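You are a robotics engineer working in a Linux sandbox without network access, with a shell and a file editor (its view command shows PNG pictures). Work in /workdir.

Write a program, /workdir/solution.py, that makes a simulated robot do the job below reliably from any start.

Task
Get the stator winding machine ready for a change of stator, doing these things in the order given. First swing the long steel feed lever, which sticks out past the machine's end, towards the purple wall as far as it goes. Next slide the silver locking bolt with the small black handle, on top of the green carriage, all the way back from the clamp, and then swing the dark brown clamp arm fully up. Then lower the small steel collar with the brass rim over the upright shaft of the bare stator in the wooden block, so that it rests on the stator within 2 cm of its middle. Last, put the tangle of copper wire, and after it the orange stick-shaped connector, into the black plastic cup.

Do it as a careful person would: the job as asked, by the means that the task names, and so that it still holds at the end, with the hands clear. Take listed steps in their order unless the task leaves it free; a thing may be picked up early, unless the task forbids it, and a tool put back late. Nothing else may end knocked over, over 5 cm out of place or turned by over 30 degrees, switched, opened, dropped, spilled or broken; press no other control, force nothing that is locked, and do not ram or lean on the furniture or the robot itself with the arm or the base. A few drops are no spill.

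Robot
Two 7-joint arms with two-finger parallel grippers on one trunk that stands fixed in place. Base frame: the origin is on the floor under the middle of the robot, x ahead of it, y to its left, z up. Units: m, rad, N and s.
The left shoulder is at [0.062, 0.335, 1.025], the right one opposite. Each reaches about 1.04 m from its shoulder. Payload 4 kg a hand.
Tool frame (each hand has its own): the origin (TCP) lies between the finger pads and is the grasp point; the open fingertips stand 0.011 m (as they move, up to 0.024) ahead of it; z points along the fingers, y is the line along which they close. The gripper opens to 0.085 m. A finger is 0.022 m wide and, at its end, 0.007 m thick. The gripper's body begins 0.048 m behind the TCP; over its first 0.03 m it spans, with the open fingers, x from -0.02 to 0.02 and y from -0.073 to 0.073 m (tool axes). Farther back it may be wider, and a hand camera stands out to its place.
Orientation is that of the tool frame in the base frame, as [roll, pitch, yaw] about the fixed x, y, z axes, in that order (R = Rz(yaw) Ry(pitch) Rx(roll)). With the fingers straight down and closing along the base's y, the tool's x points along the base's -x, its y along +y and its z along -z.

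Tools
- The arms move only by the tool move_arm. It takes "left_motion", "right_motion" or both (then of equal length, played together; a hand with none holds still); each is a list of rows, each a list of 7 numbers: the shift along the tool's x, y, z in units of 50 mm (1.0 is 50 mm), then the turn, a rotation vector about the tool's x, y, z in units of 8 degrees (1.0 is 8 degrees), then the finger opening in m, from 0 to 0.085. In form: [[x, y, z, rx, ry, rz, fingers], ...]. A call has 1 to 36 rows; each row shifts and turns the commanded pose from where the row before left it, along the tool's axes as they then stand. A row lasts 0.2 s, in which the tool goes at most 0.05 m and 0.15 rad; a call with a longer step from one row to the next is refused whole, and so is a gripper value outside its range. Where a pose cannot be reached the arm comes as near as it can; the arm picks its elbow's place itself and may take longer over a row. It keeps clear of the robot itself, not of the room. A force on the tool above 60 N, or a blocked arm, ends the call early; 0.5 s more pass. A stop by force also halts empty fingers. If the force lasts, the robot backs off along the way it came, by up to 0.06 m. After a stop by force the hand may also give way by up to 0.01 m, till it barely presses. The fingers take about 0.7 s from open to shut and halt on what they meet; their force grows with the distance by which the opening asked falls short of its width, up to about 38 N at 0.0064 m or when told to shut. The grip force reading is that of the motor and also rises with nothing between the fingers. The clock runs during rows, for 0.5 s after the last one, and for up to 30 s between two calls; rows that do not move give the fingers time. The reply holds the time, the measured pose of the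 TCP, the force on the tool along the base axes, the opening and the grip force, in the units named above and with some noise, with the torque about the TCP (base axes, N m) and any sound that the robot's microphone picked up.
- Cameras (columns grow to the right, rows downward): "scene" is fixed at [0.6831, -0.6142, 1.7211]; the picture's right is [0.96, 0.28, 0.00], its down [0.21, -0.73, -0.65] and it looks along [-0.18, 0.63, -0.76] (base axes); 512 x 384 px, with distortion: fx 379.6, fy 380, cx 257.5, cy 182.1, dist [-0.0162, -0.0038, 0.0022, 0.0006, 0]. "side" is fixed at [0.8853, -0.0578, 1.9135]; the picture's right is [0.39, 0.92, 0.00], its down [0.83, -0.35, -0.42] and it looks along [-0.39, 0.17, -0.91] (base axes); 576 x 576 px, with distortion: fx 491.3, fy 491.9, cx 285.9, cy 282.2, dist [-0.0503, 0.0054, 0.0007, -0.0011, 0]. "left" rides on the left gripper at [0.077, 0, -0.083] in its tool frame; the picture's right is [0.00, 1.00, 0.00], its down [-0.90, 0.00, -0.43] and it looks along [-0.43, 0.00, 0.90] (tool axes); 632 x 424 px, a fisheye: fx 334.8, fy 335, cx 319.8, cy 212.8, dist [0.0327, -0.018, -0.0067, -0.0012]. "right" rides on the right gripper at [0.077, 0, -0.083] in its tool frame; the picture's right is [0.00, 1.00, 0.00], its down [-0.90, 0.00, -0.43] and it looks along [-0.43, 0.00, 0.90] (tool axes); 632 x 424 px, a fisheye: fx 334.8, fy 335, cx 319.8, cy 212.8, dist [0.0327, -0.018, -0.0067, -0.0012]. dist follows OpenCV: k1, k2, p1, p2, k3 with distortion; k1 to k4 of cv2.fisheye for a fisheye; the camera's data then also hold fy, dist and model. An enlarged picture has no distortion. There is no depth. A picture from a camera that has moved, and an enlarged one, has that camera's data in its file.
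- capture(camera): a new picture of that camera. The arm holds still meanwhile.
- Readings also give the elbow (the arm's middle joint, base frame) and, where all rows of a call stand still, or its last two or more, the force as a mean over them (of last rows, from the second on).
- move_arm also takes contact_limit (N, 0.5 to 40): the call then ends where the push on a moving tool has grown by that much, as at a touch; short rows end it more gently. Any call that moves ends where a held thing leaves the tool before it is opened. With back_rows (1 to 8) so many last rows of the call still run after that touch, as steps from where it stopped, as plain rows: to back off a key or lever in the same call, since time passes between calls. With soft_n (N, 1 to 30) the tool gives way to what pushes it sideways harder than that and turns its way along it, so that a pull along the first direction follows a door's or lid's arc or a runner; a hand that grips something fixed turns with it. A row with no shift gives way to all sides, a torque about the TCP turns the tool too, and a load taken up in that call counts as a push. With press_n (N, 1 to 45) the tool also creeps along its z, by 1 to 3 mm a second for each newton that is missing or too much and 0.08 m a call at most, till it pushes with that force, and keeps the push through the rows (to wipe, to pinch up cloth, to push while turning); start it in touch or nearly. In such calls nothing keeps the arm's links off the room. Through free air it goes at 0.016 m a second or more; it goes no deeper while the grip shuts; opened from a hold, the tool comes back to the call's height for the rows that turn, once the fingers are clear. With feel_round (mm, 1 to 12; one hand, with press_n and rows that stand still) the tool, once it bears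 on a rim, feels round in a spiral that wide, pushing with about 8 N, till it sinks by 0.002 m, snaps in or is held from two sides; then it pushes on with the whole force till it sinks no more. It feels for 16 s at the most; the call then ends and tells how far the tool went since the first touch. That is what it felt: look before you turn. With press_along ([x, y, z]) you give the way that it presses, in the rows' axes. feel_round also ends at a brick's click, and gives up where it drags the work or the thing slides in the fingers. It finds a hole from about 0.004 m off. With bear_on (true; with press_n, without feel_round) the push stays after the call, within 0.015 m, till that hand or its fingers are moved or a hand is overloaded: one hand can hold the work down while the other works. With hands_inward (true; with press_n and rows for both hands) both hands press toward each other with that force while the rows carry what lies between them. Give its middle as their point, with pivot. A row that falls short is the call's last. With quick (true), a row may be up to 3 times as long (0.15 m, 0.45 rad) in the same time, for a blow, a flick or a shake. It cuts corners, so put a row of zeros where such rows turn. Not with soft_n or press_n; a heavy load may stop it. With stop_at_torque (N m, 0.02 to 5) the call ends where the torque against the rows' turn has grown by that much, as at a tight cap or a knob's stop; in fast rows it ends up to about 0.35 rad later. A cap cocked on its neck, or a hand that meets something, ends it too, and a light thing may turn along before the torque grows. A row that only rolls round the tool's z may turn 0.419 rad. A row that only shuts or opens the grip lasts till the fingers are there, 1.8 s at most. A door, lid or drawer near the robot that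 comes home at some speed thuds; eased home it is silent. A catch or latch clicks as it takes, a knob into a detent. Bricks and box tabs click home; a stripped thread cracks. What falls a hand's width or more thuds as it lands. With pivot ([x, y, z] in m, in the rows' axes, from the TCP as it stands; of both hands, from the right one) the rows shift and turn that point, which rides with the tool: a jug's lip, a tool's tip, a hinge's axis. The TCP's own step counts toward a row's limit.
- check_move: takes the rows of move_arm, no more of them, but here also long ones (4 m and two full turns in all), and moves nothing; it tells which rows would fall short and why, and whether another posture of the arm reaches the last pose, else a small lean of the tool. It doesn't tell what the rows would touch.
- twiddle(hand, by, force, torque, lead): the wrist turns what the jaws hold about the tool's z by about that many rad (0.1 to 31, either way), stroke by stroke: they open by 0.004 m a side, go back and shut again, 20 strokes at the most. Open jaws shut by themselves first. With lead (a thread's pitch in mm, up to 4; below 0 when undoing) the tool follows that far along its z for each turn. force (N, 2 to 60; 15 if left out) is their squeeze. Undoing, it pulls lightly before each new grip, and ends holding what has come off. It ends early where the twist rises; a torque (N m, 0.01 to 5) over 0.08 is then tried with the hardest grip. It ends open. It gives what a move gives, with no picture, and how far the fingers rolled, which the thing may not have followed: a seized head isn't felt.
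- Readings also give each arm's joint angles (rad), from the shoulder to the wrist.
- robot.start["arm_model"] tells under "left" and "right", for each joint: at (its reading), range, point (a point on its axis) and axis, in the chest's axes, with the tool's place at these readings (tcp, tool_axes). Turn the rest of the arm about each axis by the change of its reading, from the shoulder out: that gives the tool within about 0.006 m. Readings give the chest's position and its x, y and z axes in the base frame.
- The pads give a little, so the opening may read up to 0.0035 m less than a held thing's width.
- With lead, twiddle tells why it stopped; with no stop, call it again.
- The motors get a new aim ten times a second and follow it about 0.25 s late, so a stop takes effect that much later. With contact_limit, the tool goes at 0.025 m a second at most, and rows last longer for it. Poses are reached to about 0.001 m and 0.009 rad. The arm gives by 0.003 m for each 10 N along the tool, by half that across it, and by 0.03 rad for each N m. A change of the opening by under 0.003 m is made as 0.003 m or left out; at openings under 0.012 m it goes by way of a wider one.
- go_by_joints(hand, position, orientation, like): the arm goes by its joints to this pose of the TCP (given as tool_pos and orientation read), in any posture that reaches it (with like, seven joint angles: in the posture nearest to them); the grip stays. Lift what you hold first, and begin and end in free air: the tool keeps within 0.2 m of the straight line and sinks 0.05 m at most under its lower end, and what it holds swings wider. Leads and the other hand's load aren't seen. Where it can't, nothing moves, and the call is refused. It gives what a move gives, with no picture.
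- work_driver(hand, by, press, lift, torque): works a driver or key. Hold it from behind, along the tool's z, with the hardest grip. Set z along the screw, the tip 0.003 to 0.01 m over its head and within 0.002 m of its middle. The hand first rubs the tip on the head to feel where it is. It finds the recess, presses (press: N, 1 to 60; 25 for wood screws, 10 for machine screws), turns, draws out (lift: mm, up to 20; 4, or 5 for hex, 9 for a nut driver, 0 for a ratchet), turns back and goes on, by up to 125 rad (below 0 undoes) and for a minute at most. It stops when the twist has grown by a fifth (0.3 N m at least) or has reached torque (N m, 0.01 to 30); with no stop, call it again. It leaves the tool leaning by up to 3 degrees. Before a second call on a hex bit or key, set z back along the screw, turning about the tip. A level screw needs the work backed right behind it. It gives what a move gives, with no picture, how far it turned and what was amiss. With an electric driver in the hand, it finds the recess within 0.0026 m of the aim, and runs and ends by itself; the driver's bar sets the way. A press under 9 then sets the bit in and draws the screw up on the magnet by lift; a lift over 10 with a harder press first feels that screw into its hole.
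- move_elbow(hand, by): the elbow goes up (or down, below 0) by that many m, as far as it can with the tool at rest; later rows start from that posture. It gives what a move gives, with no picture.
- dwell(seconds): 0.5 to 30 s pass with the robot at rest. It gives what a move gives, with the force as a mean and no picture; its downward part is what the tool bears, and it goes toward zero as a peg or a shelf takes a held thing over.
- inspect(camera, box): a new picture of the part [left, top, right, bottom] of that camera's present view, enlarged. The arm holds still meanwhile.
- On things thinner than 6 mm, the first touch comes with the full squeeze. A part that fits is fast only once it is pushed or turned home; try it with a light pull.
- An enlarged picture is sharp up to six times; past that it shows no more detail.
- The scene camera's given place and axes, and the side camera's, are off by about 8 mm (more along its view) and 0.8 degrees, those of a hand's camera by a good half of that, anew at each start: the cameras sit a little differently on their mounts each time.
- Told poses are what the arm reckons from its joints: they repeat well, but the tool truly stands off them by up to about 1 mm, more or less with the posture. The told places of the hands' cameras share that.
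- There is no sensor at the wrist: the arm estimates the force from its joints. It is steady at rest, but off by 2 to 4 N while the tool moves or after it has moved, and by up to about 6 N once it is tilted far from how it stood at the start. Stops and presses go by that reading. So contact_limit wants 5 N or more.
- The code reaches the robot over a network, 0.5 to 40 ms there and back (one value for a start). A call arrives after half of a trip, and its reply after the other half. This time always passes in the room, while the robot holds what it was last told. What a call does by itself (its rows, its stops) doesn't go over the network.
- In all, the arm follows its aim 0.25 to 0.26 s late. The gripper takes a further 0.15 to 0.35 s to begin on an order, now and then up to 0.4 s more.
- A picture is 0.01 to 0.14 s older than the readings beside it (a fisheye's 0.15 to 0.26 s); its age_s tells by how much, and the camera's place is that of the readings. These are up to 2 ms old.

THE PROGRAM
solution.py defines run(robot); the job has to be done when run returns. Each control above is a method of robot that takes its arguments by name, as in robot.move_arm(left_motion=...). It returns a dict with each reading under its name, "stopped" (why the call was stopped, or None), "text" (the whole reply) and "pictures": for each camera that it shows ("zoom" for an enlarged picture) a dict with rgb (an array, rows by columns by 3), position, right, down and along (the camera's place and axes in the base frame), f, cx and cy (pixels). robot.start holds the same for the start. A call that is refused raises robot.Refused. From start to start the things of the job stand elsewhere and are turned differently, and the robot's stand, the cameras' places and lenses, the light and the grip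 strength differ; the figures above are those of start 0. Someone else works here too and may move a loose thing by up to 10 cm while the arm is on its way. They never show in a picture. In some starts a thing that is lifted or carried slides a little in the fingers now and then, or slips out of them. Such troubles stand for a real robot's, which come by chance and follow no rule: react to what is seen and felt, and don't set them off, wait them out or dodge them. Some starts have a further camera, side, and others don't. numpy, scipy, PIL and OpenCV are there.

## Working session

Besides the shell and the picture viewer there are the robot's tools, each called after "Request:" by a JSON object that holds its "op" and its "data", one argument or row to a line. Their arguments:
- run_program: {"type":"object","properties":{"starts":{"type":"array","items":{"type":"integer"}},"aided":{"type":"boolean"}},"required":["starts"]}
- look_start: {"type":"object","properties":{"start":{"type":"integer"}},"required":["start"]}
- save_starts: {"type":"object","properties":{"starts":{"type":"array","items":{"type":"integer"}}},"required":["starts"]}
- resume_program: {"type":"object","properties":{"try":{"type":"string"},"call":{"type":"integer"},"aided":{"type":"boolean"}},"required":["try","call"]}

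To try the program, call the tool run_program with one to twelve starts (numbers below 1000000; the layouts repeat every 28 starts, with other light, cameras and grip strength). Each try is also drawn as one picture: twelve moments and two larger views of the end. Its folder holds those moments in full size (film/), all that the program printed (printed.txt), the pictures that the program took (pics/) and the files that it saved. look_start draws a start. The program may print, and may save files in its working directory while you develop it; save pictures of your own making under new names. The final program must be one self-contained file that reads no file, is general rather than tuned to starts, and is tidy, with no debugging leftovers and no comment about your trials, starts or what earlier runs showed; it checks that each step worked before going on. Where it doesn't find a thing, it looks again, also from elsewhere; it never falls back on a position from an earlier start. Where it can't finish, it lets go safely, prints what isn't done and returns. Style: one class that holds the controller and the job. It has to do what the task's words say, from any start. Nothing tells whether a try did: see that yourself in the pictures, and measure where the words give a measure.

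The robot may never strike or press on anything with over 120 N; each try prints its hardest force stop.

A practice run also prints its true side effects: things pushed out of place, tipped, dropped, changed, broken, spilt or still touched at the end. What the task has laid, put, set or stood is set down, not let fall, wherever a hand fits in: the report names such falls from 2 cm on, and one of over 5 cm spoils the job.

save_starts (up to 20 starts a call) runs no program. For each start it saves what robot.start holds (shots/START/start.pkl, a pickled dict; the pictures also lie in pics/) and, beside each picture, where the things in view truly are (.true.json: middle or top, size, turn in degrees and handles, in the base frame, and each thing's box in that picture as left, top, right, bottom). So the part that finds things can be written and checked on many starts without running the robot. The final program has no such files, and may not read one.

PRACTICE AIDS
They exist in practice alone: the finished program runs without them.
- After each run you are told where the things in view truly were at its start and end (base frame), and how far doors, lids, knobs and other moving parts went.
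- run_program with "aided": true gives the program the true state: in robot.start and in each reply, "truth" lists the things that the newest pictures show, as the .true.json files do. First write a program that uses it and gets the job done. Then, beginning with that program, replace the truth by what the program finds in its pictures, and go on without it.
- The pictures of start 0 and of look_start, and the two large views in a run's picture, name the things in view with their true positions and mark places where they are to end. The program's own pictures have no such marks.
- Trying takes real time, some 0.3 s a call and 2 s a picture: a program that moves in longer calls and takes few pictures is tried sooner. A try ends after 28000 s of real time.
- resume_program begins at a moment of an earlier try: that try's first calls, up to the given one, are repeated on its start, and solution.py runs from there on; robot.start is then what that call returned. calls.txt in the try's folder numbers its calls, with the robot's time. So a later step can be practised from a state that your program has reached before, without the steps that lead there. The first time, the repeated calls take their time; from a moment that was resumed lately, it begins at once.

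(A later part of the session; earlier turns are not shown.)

```bash
cd /workdir && ls && wc -l p_*.py && cat build.py && cat p_head.py
```

```text
bench.py
build.py
cal_left.pkl
cal_right.pkl
cam.py
data.py
e1.py
e2.py
e3.py
e4.py
e5.py
e6.py
e7.py
e8.py
ed.py
env.py
job.py
kin.py
lg.sh
lib.py
mont.py
old2
ortho.py
p_dev.py
p_find.py
p_head.py
p_head_push.py
p_init.py
p_job.py
p_job_old.py
p_move.py
p_move_old.py
p_plan.py
p_plan_old.py
p_plan_push.py
p_see.py
p_see0.py
pics
res.py
rs.sh
runs
shots
solution.py
start0
summ.py
t1.py
t10.py
t11.py
t12.py
t13.py
t14.py
t15.py
t16.py
t17.py
t18.py
t19.py
t2.py
t20.py
t21.py
t22.py
t23.py
t24.py
t25.py
t26.py
t27.py
t28.py
t29.py
t3.py
t30.py
t31.py
t32.py
t33.py
t34.py
t35.py
t36.py
t37.py
t38.py
t4.py
t5.py
t6.py
t7.py
t8.py
t9.py
truth_tab.py
tune.py
v
xp.sh
    88 p_dev.py
   183 p_find.py
   312 p_head.py
   310 p_head_push.py
    24 p_init.py
   295 p_job.py
   174 p_job_old.py
   131 p_move.py
   106 p_move_old.py
   295 p_plan.py
   180 p_plan_old.py
   264 p_plan_push.py
   307 p_see.py
    82 p_see0.py
  2751 total
import sys,os
mode=sys.argv[1]
parts=['p_head','p_see','p_init','p_plan','p_move']+(['p_find'] if os.path.exists('p_find.py') else [])+['p_job']
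src=''.join(open(p+'.py').read() for p in parts)
if mode=='final':src+='\n\ndef run(robot):\n    StatorChange(robot).run()\n'
else:src+=f'\n\nMODE = {mode!r}\n'+open('p_dev.py').read()
compile(src,'solution.py','exec')
open(sys.argv[2] if len(sys.argv)>2 else 'solution.py','w').write(src)
"""Make the stator winding machine ready for a change of stator.

The hand cameras calibrate themselves from a few overlapping pictures, a model of the
machine is fitted to those pictures, and every move is planned against that model.

Machine frame: the origin lies on the machine's bed under the feed lever's pivot, u runs
along the push rod towards the carriage, v away from the purple wall, and w up.
A hand's pose is six numbers: the TCP (base frame), the lean of the fingers from straight
down (a heading times an angle), and the heading of the side that carries the camera.
"""
import itertools
from types import SimpleNamespace

import cv2
import numpy as np
from scipy import ndimage, special
from scipy.spatial.transform import Rotation

HANDS = ("left", "right")
UP = np.array([0.0, 0.0, 1.0])
FINGERS_DOWN = np.diag([1.0, -1.0, -1.0])
CAMERA_PLACE = np.array([0.077, 0.0, -0.083])
CLEAR_SIGHT = np.array([-0.28, 0.0, 0.96])
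MOUNT_SPREAD = np.repeat([0.004, 0.008], 3)
FULL_OPEN = 0.085
ROW_SHIFT, ROW_TURN, MOST_ROWS = 0.05, np.radians(8), 36
ROOMY = 0.007
POSE_WEIGHTS = np.array([1, 1, 1, 0.3, 0.3, 0.3])
ELBOW_UP = [0.0, 0.25, 0.0, 1.1, 0.0, 1.6, 0.0]
ELBOW_OUT = [-1.1, 1.3, -1.55, 1.7, -0.55, 0.2, 0.5]

# The machine's dimensions, in the machine frame.
BED_HEIGHT = 0.85
BED = ((-0.11, 0.45), (-0.213, 0.281))
LEVER_HEIGHT, LEVER_GRIP, LEVER_LENGTH, LEVER_WIDTH = 0.082, 0.26, 0.30, 0.022
LEVER_IN, LEVER_OUT = np.radians([152.0, 208.0])
LEVER_PLATE = np.array([(-0.0723, 0.021), (0.0058, -0.0243), (0.0485, 0.066), (0.031, 0.079), (-0.0615, 0.047)])
BOLT_PEG, BOLT_TRAVEL, BOLT_GUIDE_TOP = np.array([0.2335, 0.1075, 0.21]), 0.055, 0.197
CLAMP_HINGE, CLAMP_RADIUS = np.array([0.291, 0.146, 0.168]), 0.0485
CLAMP_DOWN, CLAMP_UP, CLAMP_CATCH = np.radians([8.3, 123.3, 24.0])
PEG_WIDTH = 0.012
FIXED_BLOCKS = (
    ((-0.098, 0.165), (-0.105, 0.024), (0.0, 0.068)),  # lever pedestal
    ((-0.048, -0.019), (0.053, 0.097), (0.04, 0.07)),  # yoke
    ((0.085, 0.133), (0.05, 0.10), (0.0, 0.082)),  # push rod guide
    ((0.21, 0.45), (0.005, 0.145), (0.0, 0.024)),  # rails
    ((0.225, 0.35), (0.03, 0.116), (0.0, 0.165)),  # carriage
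    ((0.238, 0.262), (0.097, 0.118), (0.0, BOLT_GUIDE_TOP)),  # bolt post
    ((0.295, 0.33), (0.11, 0.162), (0.0, 0.135)),  # bracket
    ((0.207, 0.385), (0.169, 0.191), (0.0, 0.007)),  # spanner
    ((0.275, 0.38), (0.2, 0.268), (0.0, 0.007)),  # rod rest
    ((0.281, 0.36), (0.21, 0.241), (0.0, 0.04)),
    ((0.312, 0.332), (0.24, 0.263), (0.0, 0.018)),
    ((0.39, 0.5), (0.22, 0.25), (0.0, 0.06)),  # foot of the guard
    ((0.45, 1.2), (-0.12, 0.15), (0.0, 0.29)),  # wire guides and flyer
    ((0.48, 1.2), (-0.15, 0.32), (-0.3, 0.48)),  # guard and controls
    ((0.55, 1.2), (0.62, 1.2), (-0.85, 0.2)),  # cabinet
    ((0.03, 0.33), (-0.21, -0.115), (0.0, 0.28)),  # varnish bottles
    ((0.07, 0.15), (-0.1, -0.02), (0.0, 0.11)),  # bearings
    ((0.295, 0.335), (-0.08, -0.04), (0.0, 0.14)),  # oil bottle
    ((-1.0, 1.5), (-0.5, -0.27), (-0.85, 1.5)),  # wall
)
FIXED_RODS = (
    ((-0.02, 0.075, 0.055), (0.24, 0.075, 0.055), 0.01),  # push rod
    ((0.246, 0.226, 0.033), (0.372, 0.226, 0.033), 0.005),  # rod on its rest
    ((0.41, 0.235, 0.03), (0.46, 0.14, 0.25), 0.012),  # wire guide
)

# The loose things.
THINGS = ("stator", "cup", "collar", "connector", "wire")
STAND_SIZE = np.array([0.16, 0.12, 0.10])
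STATOR_RADIUS, STATOR_FACE, HUB_TOP, SHAFT_TOP, SHAFT_RADIUS = 0.076, 0.118, 0.129, 0.204, 0.0075
COLLAR_HEIGHT, COLLAR_RADIUS, RIM_RADIUS, RIM_HEIGHT = 0.030, 0.0125, 0.017, 0.006
CUP_HEIGHT, CUP_RADIUS, CUP_FOOT_RADIUS, CUP_FLOOR = 0.04, 0.046, 0.038, 0.004
WIRE_SIZE = np.array([0.032, 0.022, 0.011])
CONNECTOR_RADIUS = 0.0065
IN_CUP = (0.005, 0.011, 0.017, 0.024)
OFF_THE_BED = IN_CUP + (0.068, 0.087, STAND_SIZE[2], STATOR_FACE + 0.003)
FALLEN_TILT = np.radians(100.6)

# The small things: as three balls in a row about the middle that the cameras find; their width and length;
# the number of sides from which they are gripped; the hand's best tilt; and the bounds of a grip that lifts
# them and of a pinch that only slides them: the turn from such a side, the tilt, how high the pads end
# over the support, and how far ahead of the middle.
BODIES = {
    "collar": SimpleNamespace(balls=(-0.001, 0, 0.002), radius=0.016, width=0.025, length=None, sides=2, tilt=0.62,
                              grip=[(-1.6, 1.6), (0.0, 1.4), (0.008, 0.018), (-0.004, 0.002)],
                              pinch=[(-1.6, 1.6), (-0.6, 1.4), (0.008, 0.024), (-0.007, 0.007)]),
    "fallen collar": SimpleNamespace(balls=(-0.01, 0, 0.006), radius=0.015, width=0.025, length=0.022, sides=1, tilt=-0.5,
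                                     grip=[(-0.1, 0.1), (-0.8, -0.1), (0.002, 0.005), (0.009, 0.011)]),
    "wire": SimpleNamespace(balls=(-0.009, 0, 0.009), radius=0.007, width=0.022, length=0.032, sides=4, tilt=0.15,
                            grip=[(-0.4, 0.4), (-0.4, 1.4), (0.0015, 0.004), (-0.004, 0.004)],
                            pinch=[(-0.6, 0.6), (-0.6, 1.4), (0.0015, 0.006), (-0.012, 0.012)]),
    "connector": SimpleNamespace(balls=(-0.033, -0.005, 0.022), radius=0.0065, width=0.013, length=0.022, sides=2, tilt=0.2,
                                 grip=[(-0.25, 0.25), (-0.4, 1.45), (0.0015, 0.004), (-0.024, 0.024)],
                                 pinch=[(-0.8, 0.8), (-0.4, 1.45), (0.0015, 0.004), (-0.04, 0.02)]),
}
PLAY_BOUNDS, RETREAT_BOUNDS = (0.006, 0.011), [(-1, 1)] * 3

# Colours as log(red / green), log(green / blue) and log brightness: the middle and the spread.
MACHINE_GREEN = np.array([-0.28, 0.39, 4.75])
PAINTS = {
    "green": ((-0.3, 0.32, 4.8), (0.24, 0.35, 3.0)),
    "brass": ((0.15, 0.45, 4.7), (0.13, 0.17, 1.3)),
    "orange": ((0.53, 0.46, 5.2), (0.16, 0.2, 1.2)),
    "copper": ((0.35, 0.26, 5.1), (0.18, 0.18, 0.8)),
    "brown": ((0.32, 0.19, 4.4), (0.16, 0.16, 1.1)),
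    "black": ((0.02, 0.0, 3.4), (0.13, 0.14, 0.85)),
    "white": ((0.03, 0.0, 5.3), (0.13, 0.14, 0.7)),
    "steel": ((0.02, -0.01, 4.5), (0.14, 0.14, 2.2)),
}


def unit(vector):
    return vector / (np.linalg.norm(vector, axis=-1, keepdims=True) + 1e-12)


def wrap(angle):
    return (angle + np.pi) % (2 * np.pi) - np.pi


def level(heading):
    """Level unit vectors with these headings."""
    return np.stack([np.cos(heading), np.sin(heading), np.zeros_like(heading)], -1)


def bearing(vector):
    return np.arctan2(vector[..., 1], vector[..., 0])


def turn(rotvec):
    """Rotation matrices of rotation vectors, for any leading shape."""
    rotvec = np.asarray(rotvec, float)
    return Rotation.from_rotvec(rotvec.reshape(-1, 3)).as_matrix().reshape(rotvec.shape + (3,))


def grid(*axes):
    """All combinations of the values given for each column."""
    return np.array(list(itertools.product(*axes)), float)


def axes_of(pose):
    """The tool axes (as columns) of poses."""
    swing = np.stack([pose[..., 4], -pose[..., 3], np.zeros(pose.shape[:-1])], -1)
    return turn(swing) @ turn(pose[..., 5:6] * UP) @ FINGERS_DOWN


def pose_of(place, axes):
    """Poses from TCP places and tool axes."""
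    along = axes[..., 2]
    lean = unit(along[..., :2]) * np.arccos(np.clip(-along[..., 2:], -1, 1))
    pose = np.zeros(np.broadcast_shapes(np.shape(place)[:-1], along.shape[:-1]) + (6,))
    pose[..., :3], pose[..., 3:5] = place, lean
    rest = FINGERS_DOWN @ np.swapaxes(axes_of(pose), -1, -2) @ axes
    pose[..., 5] = bearing(rest[..., 0])
    return pose


def leaning(heading, tilt, spin=0.0):
    """Tool axes with the fingers tilted towards a heading; without spin the camera is on top."""
    heading, tilt, spin = np.broadcast_arrays(heading, tilt, spin)
    return (turn(heading[..., None] * UP) @ turn(tilt[..., None] * [0, -1, 0])
            @ FINGERS_DOWN @ turn(spin[..., None] * UP))


def shifted(pose, shift):
    return pose + np.concatenate([shift, np.zeros_like(shift)], -1)


def between(poses, step=0.015, angle=0.1):
    """A path through poses, filled in with short steps."""
    path = [poses[0]]
    for start, end in zip(poses, poses[1:]):
        change = end - start
        count = max(np.linalg.norm(change[:3]) / step, np.linalg.norm(change[3:]) / angle)
        path.extend(np.linspace(start, end, int(count) + 2)[1:])


def finger_tip(opening):
    """How far the fingertips stand ahead of the TCP at an opening."""
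    return -0.033 + np.sqrt(0.0575 ** 2 - (opening / 2 - 0.0055) ** 2)


def hand_balls(opening, fineness=1):
    """The hand as balls in the tool frame: x, y, z and radius. The fingertips come first."""
    half, tip = opening / 2, finger_tip(opening)
    crank = np.arccos((half - 0.0055) / 0.0575) - 0.99
    knuckle = np.array([half + 0.0257, tip - 0.051])
    links = (((half + 0.0037, tip - 0.0037), (half + 0.0037, tip - 0.02), 3, (-0.0073, 0.0073), 0.0042),
             ((half + 0.006, tip - 0.025), (half + 0.0074, tip - 0.036), 2, (-0.007, 0.007), 0.006),
             ((half + 0.014, tip - 0.046), knuckle, 2, (-0.007, 0.007), 0.0075),
             ((0.0306 + 0.0317 * np.cos(crank), -0.0835 + 0.0317 * np.sin(crank)), knuckle, 4, (-0.007, 0.007), 0.0075),
             ((half + 0.0077, tip - 0.0445), (0.0132, -0.0775), 6, (-0.013, 0, 0.013), 0.007))
    balls = [(x, side * y, z, radius) for start, end, count, across, radius in links
             for y, z in np.linspace(start, end, count * fineness) for side in (-1, 1) for x in across]
    balls += [(0, y, -0.08, 0.021) for y in (-0.025, 0, 0.025)]
    balls += [(0, 0, z, 0.043) for z in (-0.11, -0.135)]
    balls += [(0, 0, z, 0.05) for z in np.arange(-0.17, -0.33, -0.035)]
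    balls += [(0.083, 0, -0.096, 0.024), (0.055, 0, -0.11, 0.02)]
    balls += [(0.058, y, -0.157, 0.025) for y in (-0.028, 0, 0.028)]
    return np.array(balls)


HAND_BALLS = np.array([hand_balls(millimetres / 1000) for millimetres in range(90)])


def pad_stance(axes, width, floor, top):
    """Where the TCP stands, from a point on a support, if the pads come down to a floor over the
    support and what lies of them under a thing's top is centred on the point."""
    pad = grid(np.linspace(-0.011, 0.011, 12), (0,), finger_tip(width) - np.linspace(0, 0.037, 19)) @ np.swapaxes(axes, 1, 2)
    rise = floor - pad[..., 2].min(1)
    touching = (pad[..., 2] + rise[:, None] < top)[..., None]
    return rise[:, None] * UP - (pad * touching).sum(1) / touching.sum(1) * [1, 1, 0]


def pushing_stance(axes, opening, course):
    """Where the TCP stands, from the point of a support at which the fingertips push a low thing
    along a course; and how widely their touch spreads."""
    x, side, thickness, back = grid(np.linspace(-0.011, 0.011, 5), (-1, 1), (0, 0.007), np.linspace(0, 0.024, 7)).T
    opening = opening[:, None]
    tips = np.stack(np.broadcast_arrays(x, side * (opening / 2 + thickness), finger_tip(opening) - back), -1)
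    tips = tips @ np.swapaxes(axes, 1, 2)
    floor = tips[..., 2].min(1, keepdims=True) - 0.0015
    lead = tips @ course - 5 * want(floor + 0.0075, tips[..., 2])
    shares = special.softmax(lead / 0.001, axis=1)[..., None]
    touch = (tips[..., :2] * shares).sum(1)
    return -np.hstack([touch, floor]), np.sqrt(((tips[..., :2] - touch[:, None]) ** 2 * shares).sum((1, 2)))


def retreating(heading, tilt, *bends):
    """The shifts along ways out of grips, and the cost of their being odd. They go back along the fingers
    in two legs, but for three bends from -1 to 1: up in the first leg, and up and aside in the second."""
    bends = np.array(bends) * np.abs(bends)
    rises = np.clip(np.pi / 2 - tilt + 1.3 * bends[:2], 0.05, 1.9)
    legs = np.sin(rises)[..., None] * UP - np.cos(rises)[..., None] * level(np.array([heading, heading + bends[2]]))
    shifts = np.array([[0, 15, 30, 30, 30], [0, 0, 0, 25, 55]]).T @ np.swapaxes(legs, 0, 1) / 1000
    return shifts, 0.001 * (np.abs(rises - np.pi / 2 + 0.3 * tilt).sum(0) + np.abs(bends[2]))


def want(value, enough):
    """By how much values fall short."""
    return np.maximum(enough - value, 0)


def cramp(gap):
    """The cost of small gaps."""
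    return want(gap, ROOMY) + 2 * want(gap, 0.002)


def evolve(cost, bounds):
    """The numbers within bounds that cost least. Many climbers start, and the worse ones drop out;
    cost is told for each try what it has to beat."""
    dice, (low, high), brood = np.random.default_rng(0), np.transpose(bounds), 48 * min(len(bounds), 8)
    best = dice.uniform(low, high, (5 * brood, len(bounds)))
    costs = cost(best, 0.1)
    for count, spread in zip(np.repeat([24, 12, 6, 3, 1], 3), np.geomspace(0.15, 0.01, 15)):
        keep = np.argsort(costs)[:count]
        steps = dice.standard_normal((count, brood // count, len(bounds)))
        steps *= dice.random(steps.shape) < 0.5
        steps[:, 0] = 0
        tries = np.clip(best[keep, None] + spread * (high - low) * steps, low, high)
        costs = cost(np.vstack(tries), np.repeat(costs[keep] + 1e-9, brood // count)).reshape(count, -1)
        best, costs = tries[np.arange(count), costs.argmin(1)], costs.min(1)
    return best[0]


def cheapest(plans):
    return min(filter(None, plans), key=lambda plan: plan.cost, default=None)


def repeats(poses, others):
    """How many of some other poses each pose comes close to."""
    return sum(np.linalg.norm((poses - other) * POSE_WEIGHTS, axis=1) < 0.05 for other in others)


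def solid_distance(out, over):
    """Distance from an upright solid, of points that lie out of its outline and over its ends by so much."""
    return np.hypot(np.maximum(out, 0), np.maximum(over, 0)) + np.minimum(np.maximum(out, over), 0)


def block_distance(points, bounds):
    bounds = np.asarray(bounds)
    out = np.maximum(bounds[:, 0] - points, points - bounds[:, 1])
    return np.linalg.norm(np.maximum(out, 0), axis=-1) + np.minimum(out.max(-1), 0)


def plate_distance(points, corners, heights):
    """Distance from a level plate whose corners run anticlockwise."""
    outward = unit(np.roll(corners, -1, 0) - corners) @ [[0, -1], [1, 0]]
    out = (points[..., :2] @ outward.T - (corners * outward).sum(1)).max(-1)
    return solid_distance(out, np.maximum(heights[0] - points[..., 2], points[..., 2] - heights[1]))


def rod_distance(points, start, end, radius):
    start, span = np.asarray(start), np.subtract(end, start)
    share = np.clip((points - start) @ span / (span @ span), 0, 1)
    return np.linalg.norm(points - start - share[..., None] * span, axis=-1) - radius


def drum_distance(points, foot, height, radius, wall=None):
    """Distance from an upright drum, or from its wall; radius is a pair: at the foot and the top."""
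    rise = points[..., 2] - foot[2]
    out = np.linalg.norm(points[..., :2] - foot[:2], axis=-1) - np.interp(rise, (0, height), radius)
    if wall:
        out = np.abs(out) - wall / 2
    return solid_distance(out, np.maximum(rise - height, -rise))


def clamp_peg(angle):
    """The grip on the clamp's peg (machine frame) at angles of the clamp."""
    return CLAMP_HINGE + CLAMP_RADIUS * np.stack([np.cos(angle), np.zeros_like(angle), np.sin(angle)], -1)
```

```bash
cd /workdir && cat p_job.py
```

```text
    # ----- The machine's handles -----

    def operate(self, name, work):
        """Work a moving part of the machine until it is seen at its far stop."""
        part = PARTS[name]
        for attempt in range(6):
            self.get_ready(part.hand)
            work(attempt)
            self.look_at_part(name)
            if getattr(self.machine, name) > part.stop - part.slack:
                setattr(self.machine, name, part.stop)
                return
        raise RuntimeError(f"the {name} doesn't go to its stop")

    def straddle(self, hand, name, pose, back, width):
        """Put the fingers round a handle, coming from some way back; tells whether they feel it."""
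        if not self.travel(hand, shifted(pose, back), (name,)):
            return False
        self.fingers(hand, width + 0.024)
        return self.move(hand, [pose], contact_limit=12) and abs(self.fingers(hand, 0) - width) < 0.004

    def leave(self, hand, opening, back):
        """Open the fingers and draw the hand back."""
        self.fingers(hand, opening)
        self.aim[hand] = self.measured(hand)
        self.move(hand, [shifted(self.aim[hand], back)])

    def push_handle(self, hand, name, way, back, width, limit):
        """Push a handle, which lies loosely between the fingers, along a way to its stop."""
        if self.straddle(hand, name, way[0], back, width):
            self.fingers(hand, width + 0.005)
            self.move(hand, way[1:], pushing=True, contact_limit=limit)
            setattr(self.machine, name, PARTS[name].stop)
        self.leave(hand, width + 0.028, back)

    def swing_lever(self, attempt):
        angles = np.linspace(self.machine.lever, LEVER_OUT + 0.05, 16)
        way = pose_of(self.to_base(LEVER_GRIP * level(angles) + (LEVER_HEIGHT + 0.008) * UP),
                      self.machine.axes @ leaning(angles - np.pi, 0.0))
        self.push_handle("right", "lever", way, 0.07 * UP, LEVER_WIDTH, min(20 + 6 * attempt, 38))

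    def slide_bolt(self, attempt):
        views = self.look_at_part("bolt")
        self.fit_machine(views, bed_shape() + lever_shape(self.machine.lever) + bolt_shape(self.machine.bolt)
                         + clamp_shape(self.machine.clamp), 0)
        axes = self.machine.axes @ leaning(-np.pi / 2, 0.96)
        slides = np.array([self.machine.bolt, BOLT_TRAVEL + 0.012])
        way = pose_of(self.to_base(BOLT_PEG + [0, 0.011, 0.013] - slides[:, None] * [1, 0, 0]), axes)
        self.push_handle("left", "bolt", way, -0.055 * axes[:, 2], 0.01, min(20 + 6 * attempt, 38))

    def raise_clamp(self, attempt):
        """Swing the clamp up by its peg. Its catch can be too stiff for the stretched arm: then a short flick frees it."""
        caught = self.machine.clamp < CLAMP_DOWN + 0.15
        angles = np.linspace(CLAMP_DOWN if caught else self.machine.clamp, CLAMP_UP + 0.18, 24)
        rolls = np.maximum(angles - CLAMP_CATCH, CLAMP_DOWN) - np.pi / 2
        axes = self.machine.axes @ turn(rolls[:, None] * [0, -1, 0]) @ leaning(-np.pi / 2, np.pi / 2)
        bulge = 1 + np.interp(angles - CLAMP_DOWN, (0, CLAMP_CATCH, 2 * CLAMP_CATCH), (0, 0.06, 0))
        way = pose_of(self.to_base(CLAMP_HINGE + bulge[:, None] * (clamp_peg(angles) - CLAMP_HINGE)), axes)
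        aloof, back = self.to_base([0.22, 0.33, 0.33]), 0.06 * self.machine.axes[:, 1]
        self.travel("left", pose_of(aloof, self.machine.axes @ leaning(-np.pi / 2, 0.96)))
        self.change_posture("left", pose_of(aloof, axes[0]), ELBOW_OUT)
        if caught and attempt:
            if self.straddle("left", "clamp", way[0], back, PEG_WIDTH):
                self.fingers("left", 0.036)
                low, high = (pose_of(way[0, :3] + self.machine.axes @ [-0.15 * rise, 0, rise],
                                     self.machine.axes @ turn([0, -CLAMP_DOWN, 0])
                                     @ leaning(-np.pi / 2, np.pi / 2 + 1.5 * rise, -np.pi / 2))
                             for rise in (-0.01, min(0.05 + 0.01 * attempt, 0.08)))
                self.move("left", [low])
                self.move("left", [high], step=0.12, quick=True)
            self.leave("left", 0.04, back)
        else:
            self.push_handle("left", "clamp", way, back, PEG_WIDTH, 38)
        self.move("left", [pose_of(aloof, axes_of(self.aim["left"]))])
        self.change_posture("left", self.rest_pose("left"), ELBOW_UP)

    # ----- The loose things -----

    def watch(self, name, plan):
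        """Look from a plan's way whether the thing is still in place, and set the way right by a little."""
        planned, view = self.things[name].place, self.snap(plan.hand)
        if unit(view.place - planned)[2] < 0.55 or not self.in_sight(view.place[None], self.body_of(name)[:, :3]).all():
            return True
        if not self.confirm(view, name):
            return False
        change = self.things[name].place - planned
        way = shifted(plan.way, change)
        if (np.linalg.norm(change) > 0.005
                or self.clearance(way, plan.opening, (name,)).min() < min(plan.gap, 0.002) - 0.002):
            return False
        plan.way = way
        return True

    def grasp(self, name, plan):
        """Shut the fingers on a thing; if they don't feel it they open again."""
        width = self.fingers(plan.hand, 0)
        if 0.7 * BODIES[self.things[name].kind].width < width < plan.opening - 0.003:
            self.held = self.hold_on(name, plan.hand, self.measured(plan.hand), width)
            self.held.way = plan.way
        else:
            self.fingers(plan.hand, plan.opening)

    def slide(self, plan):
        """Pinch a thing, draw it over the bed and let go."""
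        hand, start = plan.hand, self.aim[plan.hand]
        if self.fingers(hand, 0) > 0.002:
            self.move(hand, [shifted(start, plan.pull)], contact_limit=15)
        self.fingers(hand, plan.opening)
        plan.way = shifted(plan.way, (self.aim[hand] - start)[:3])

    def take(self, name):
        """Try once to take a thing, or to move it to where it can be taken; tells whether it is in the hand."""
        plan = self.plan_take(name)
        if not plan:
            self.forget(name)
            return False
        hand = plan.hand
        self.get_ready(hand)
        self.fingers(hand, max(plan.opening + 0.004, 0.028))
        self.shunned.append(plan.way[-5])
        if not (self.travel(hand, plan.way[-1], (name,)) and self.watch(name, plan)):
            return False
        self.fingers(hand, plan.opening)
        if self.move(hand, plan.way[-2:-4:-1], contact_limit=10) and self.watch(name, plan):
            self.move(hand, plan.way[-4::-1], contact_limit=10)
            arrived = np.linalg.norm(self.aim[hand][:3] - plan.way[0, :3]) < 0.6 * KINDS[self.things[name].kind].middle
            if arrived and plan.act == "lift":
                self.grasp(name, plan)
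            elif arrived and plan.act == "slide":
                self.slide(plan)
            self.forget(name)
            self.lost_at[name] = self.lost_at[name] + arrived * plan.pull
        self.back_out(hand, plan.way)
        return bool(self.held) and self.holding()

    def holding(self):
        """Whether the thing is still in the hand; if it isn't, the hand opens and the thing counts as lost there."""
        hand = self.held.hand
        self.state = self.robot.dwell(seconds=0.5)
        if self.state[f"{hand}_opening"] > 0.5 * self.held.width:
            return True
        self.lost_at[self.held.name], self.held = self.measured(hand)[:3], None
        self.fingers(hand, 0.05)
        return False

    def let_go(self, opening, way):
        """Open the hand that holds a thing, note the thing as lying there, and go along a way."""
        held, pose = self.held, self.measured(self.held.hand)
        self.fingers(held.hand, opening)
        self.held = None
        self.things[held.name] = SimpleNamespace(kind=held.kind, place=pose[:3] + axes_of(pose) @ held.centre, heading=pose[5])
        self.move(held.hand, way)

    def put_back(self):
        """Set the held thing down where it was taken or, if there is no way there, right under the hand."""
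        held, way = self.held, self.held.way
        if not self.travel(held.hand, way[-1]):
            pose = self.aim[held.hand]
            way = shifted(pose, np.outer([way[0, 2] - pose[2], 0], UP))
        self.move(held.hand, way[-2::-1], contact_limit=8)
        self.let_go(held.width + 0.011, way[1:])
        self.forget(held.name)

    def sight_shaft(self, poses):
        """From two poses by the shaft, measure the shaft's top and the collar in the hand.
        Returns the pose that sets the collar on the shaft's top, or None if that isn't seen."""
        held, expected = self.held, self.things["stator"].place + SHAFT_TOP * UP
        views = [self.snap(held.hand) for pose in poses if self.travel(held.hand, pose)]
        if len(views) < 2:
            return None
        top, quality = self.fit_rings(views, shaft_shape(), expected, [0.001] * 3)
        if quality < 0.35:
            self.forget("stator")
            return None
        seeming = (top[2] - expected[2]) * UP
        offsets = [self.fit_rings([view], held_collar_shape(), view.tool[:3] + axes_of(view.tool) @ held.centre + seeming,
                                  [0.001, 0.001, 0])[0] - view.tool[:3] for view in views]
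        return np.append(top + COLLAR_HEIGHT / 2 * UP - np.mean(offsets, 0), views[0].tool[3:])

    def thread_collar(self, onto):
        """Tap the collar on the shaft's top, at the likeliest places first, until it passes over it."""
        hand, hover = self.held.hand, 0.006
        spots = grid(*[np.arange(-0.004, 0.0041, 0.0002)] * 2, (0,))
        fits = np.linalg.norm(spots[:, None] - spots, axis=-1) < 0.00045
        chance = (1 + (spots ** 2).sum(1) / 0.001 ** 2) ** -2
        for _ in range(40):
            aim = shifted(onto, spots[np.argmax(fits @ chance)])
            self.move(hand, [shifted(aim, hover * UP)] * 2)
            self.move(hand, [shifted(aim, -0.016 * UP)], step=0.003, contact_limit=7)
            miss = self.measured(hand)[:3] - onto[:3]
            if self.state[f"{hand}_opening"] < 0.5 * self.held.width or miss[2] < -0.011:
                return self.holding()
            chance[np.linalg.norm((spots - miss)[:, :2], axis=1) < 0.00045] *= 0.15
            hover = miss[2] + 0.005
            self.move(hand, [shifted(self.aim[hand], 0.005 * UP)])
        return False

    def seat_collar(self):
        """Try once to bring the held collar down the shaft; tells whether it was left resting there."""
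        hand, depth = self.held.hand, SHAFT_TOP - HUB_TOP
        plan = self.plan_seat(self.held)
        onto = self.sight_shaft(plan.way[-2:]) if plan else None
        if not self.holding() or onto is None:
            return False
        self.move(hand, [shifted(onto, 0.02 * UP)])
        if self.thread_collar(onto):
            for limit in (8, 14, 20):
                self.move(hand, [shifted(self.aim[hand], (onto[2] - depth - 0.008 - self.aim[hand][2]) * UP)],
                          contact_limit=limit)
                if self.aim[hand][2] < onto[2] - depth + 0.012:
                    self.let_go(0.045, [shifted(self.aim[hand], (depth + 0.02) * UP)])
                    return True
        self.move(hand, [shifted(self.aim[hand], (onto[2] + 0.02 - self.aim[hand][2]) * UP)], step=0.015)
        return False

    def collar_is_on(self):
        """Whether the collar is seen round the foot of the shaft."""
        seat = self.things["stator"].place + (HUB_TOP + COLLAR_HEIGHT / 2) * UP
        for hand in HANDS:
            views = self.look(hand, seat + 0.01 * UP, 2, (0.2, 0.24))
            if self.fit_rings(views, collar_shape("brown"), seat, [0.001, 0.001, 0])[1] > 0.15:
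                return True
        return False

    def fit_collar(self):
        self.shunned = []
        for _ in range(14):
            self.whereabouts("stator")
            self.whereabouts("collar")
            if not self.take("collar"):
                continue
            self.seat_collar()
            if self.held:
                self.put_back()
            elif self.collar_is_on():
                return
            self.things.pop("collar", None)
        raise RuntimeError("the collar doesn't go onto the shaft")

    def lay_in_cup(self):
        """Try once to lay the held thing in the cup, and look where it then is."""
        hand, name = self.held.hand, self.held.name
        for _ in range(4):
            if "cup" not in self.things and not self.find([self.snap(hand)], "cup", (0.0,)):
                break
            cup = self.things["cup"].place
            plan = self.plan_drop(self.held)
            arrived = plan and self.travel(hand, plan.way[-1])
            if not self.holding():
                return
            if arrived and self.confirm(self.snap(hand), "cup") and np.linalg.norm(self.things["cup"].place - cup) < 0.003:
                way = shifted(plan.way, self.things["cup"].place - cup)
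                self.move(hand, way[-2::-1], contact_limit=8)
                if not self.holding():
                    self.move(hand, way[1:])
                    return
                if self.aim[hand][2] < way[0, 2] + 0.015:
                    self.let_go(plan.opening, way[1:])
                    self.forget(name)
                    self.find(self.look(hand, cup + 0.015 * UP, 2, (0.2, 0.24)), name, IN_CUP)
                    return
                self.move(hand, way[-1:])
        self.put_back()

    def put_in_cup(self, name):
        self.shunned = []
        for _ in range(14):
            self.whereabouts("cup")
            if self.in_cup(self.whereabouts(name).place):
                return
            if self.take(name):
                self.lay_in_cup()
        raise RuntimeError(f"the {name} doesn't get into the cup")

    # ----- The job -----

    def run(self):
        steps = [("find the machine", self.survey),
                 ("swing the feed lever", lambda: self.operate("lever", self.swing_lever)),
                 ("slide the locking bolt back", lambda: self.operate("bolt", self.slide_bolt)),
                 ("swing the clamp arm up", lambda: self.operate("clamp", self.raise_clamp)),
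                 ("lower the collar onto the stator", self.fit_collar),
                 ("put the wire in the cup", lambda: self.put_in_cup("wire")),
                 ("put the connector in the cup", lambda: self.put_in_cup("connector"))]
        try:
            while steps:
                steps[0][1]()
                del steps[0]
        except (RuntimeError, self.robot.Refused) as trouble:
            print(f"Stopped: {trouble}. Not done: {'; '.join(words for words, _ in steps)}.")
            if self.held:
                self.put_back()
        for hand in HANDS:
            self.rest(hand)
```

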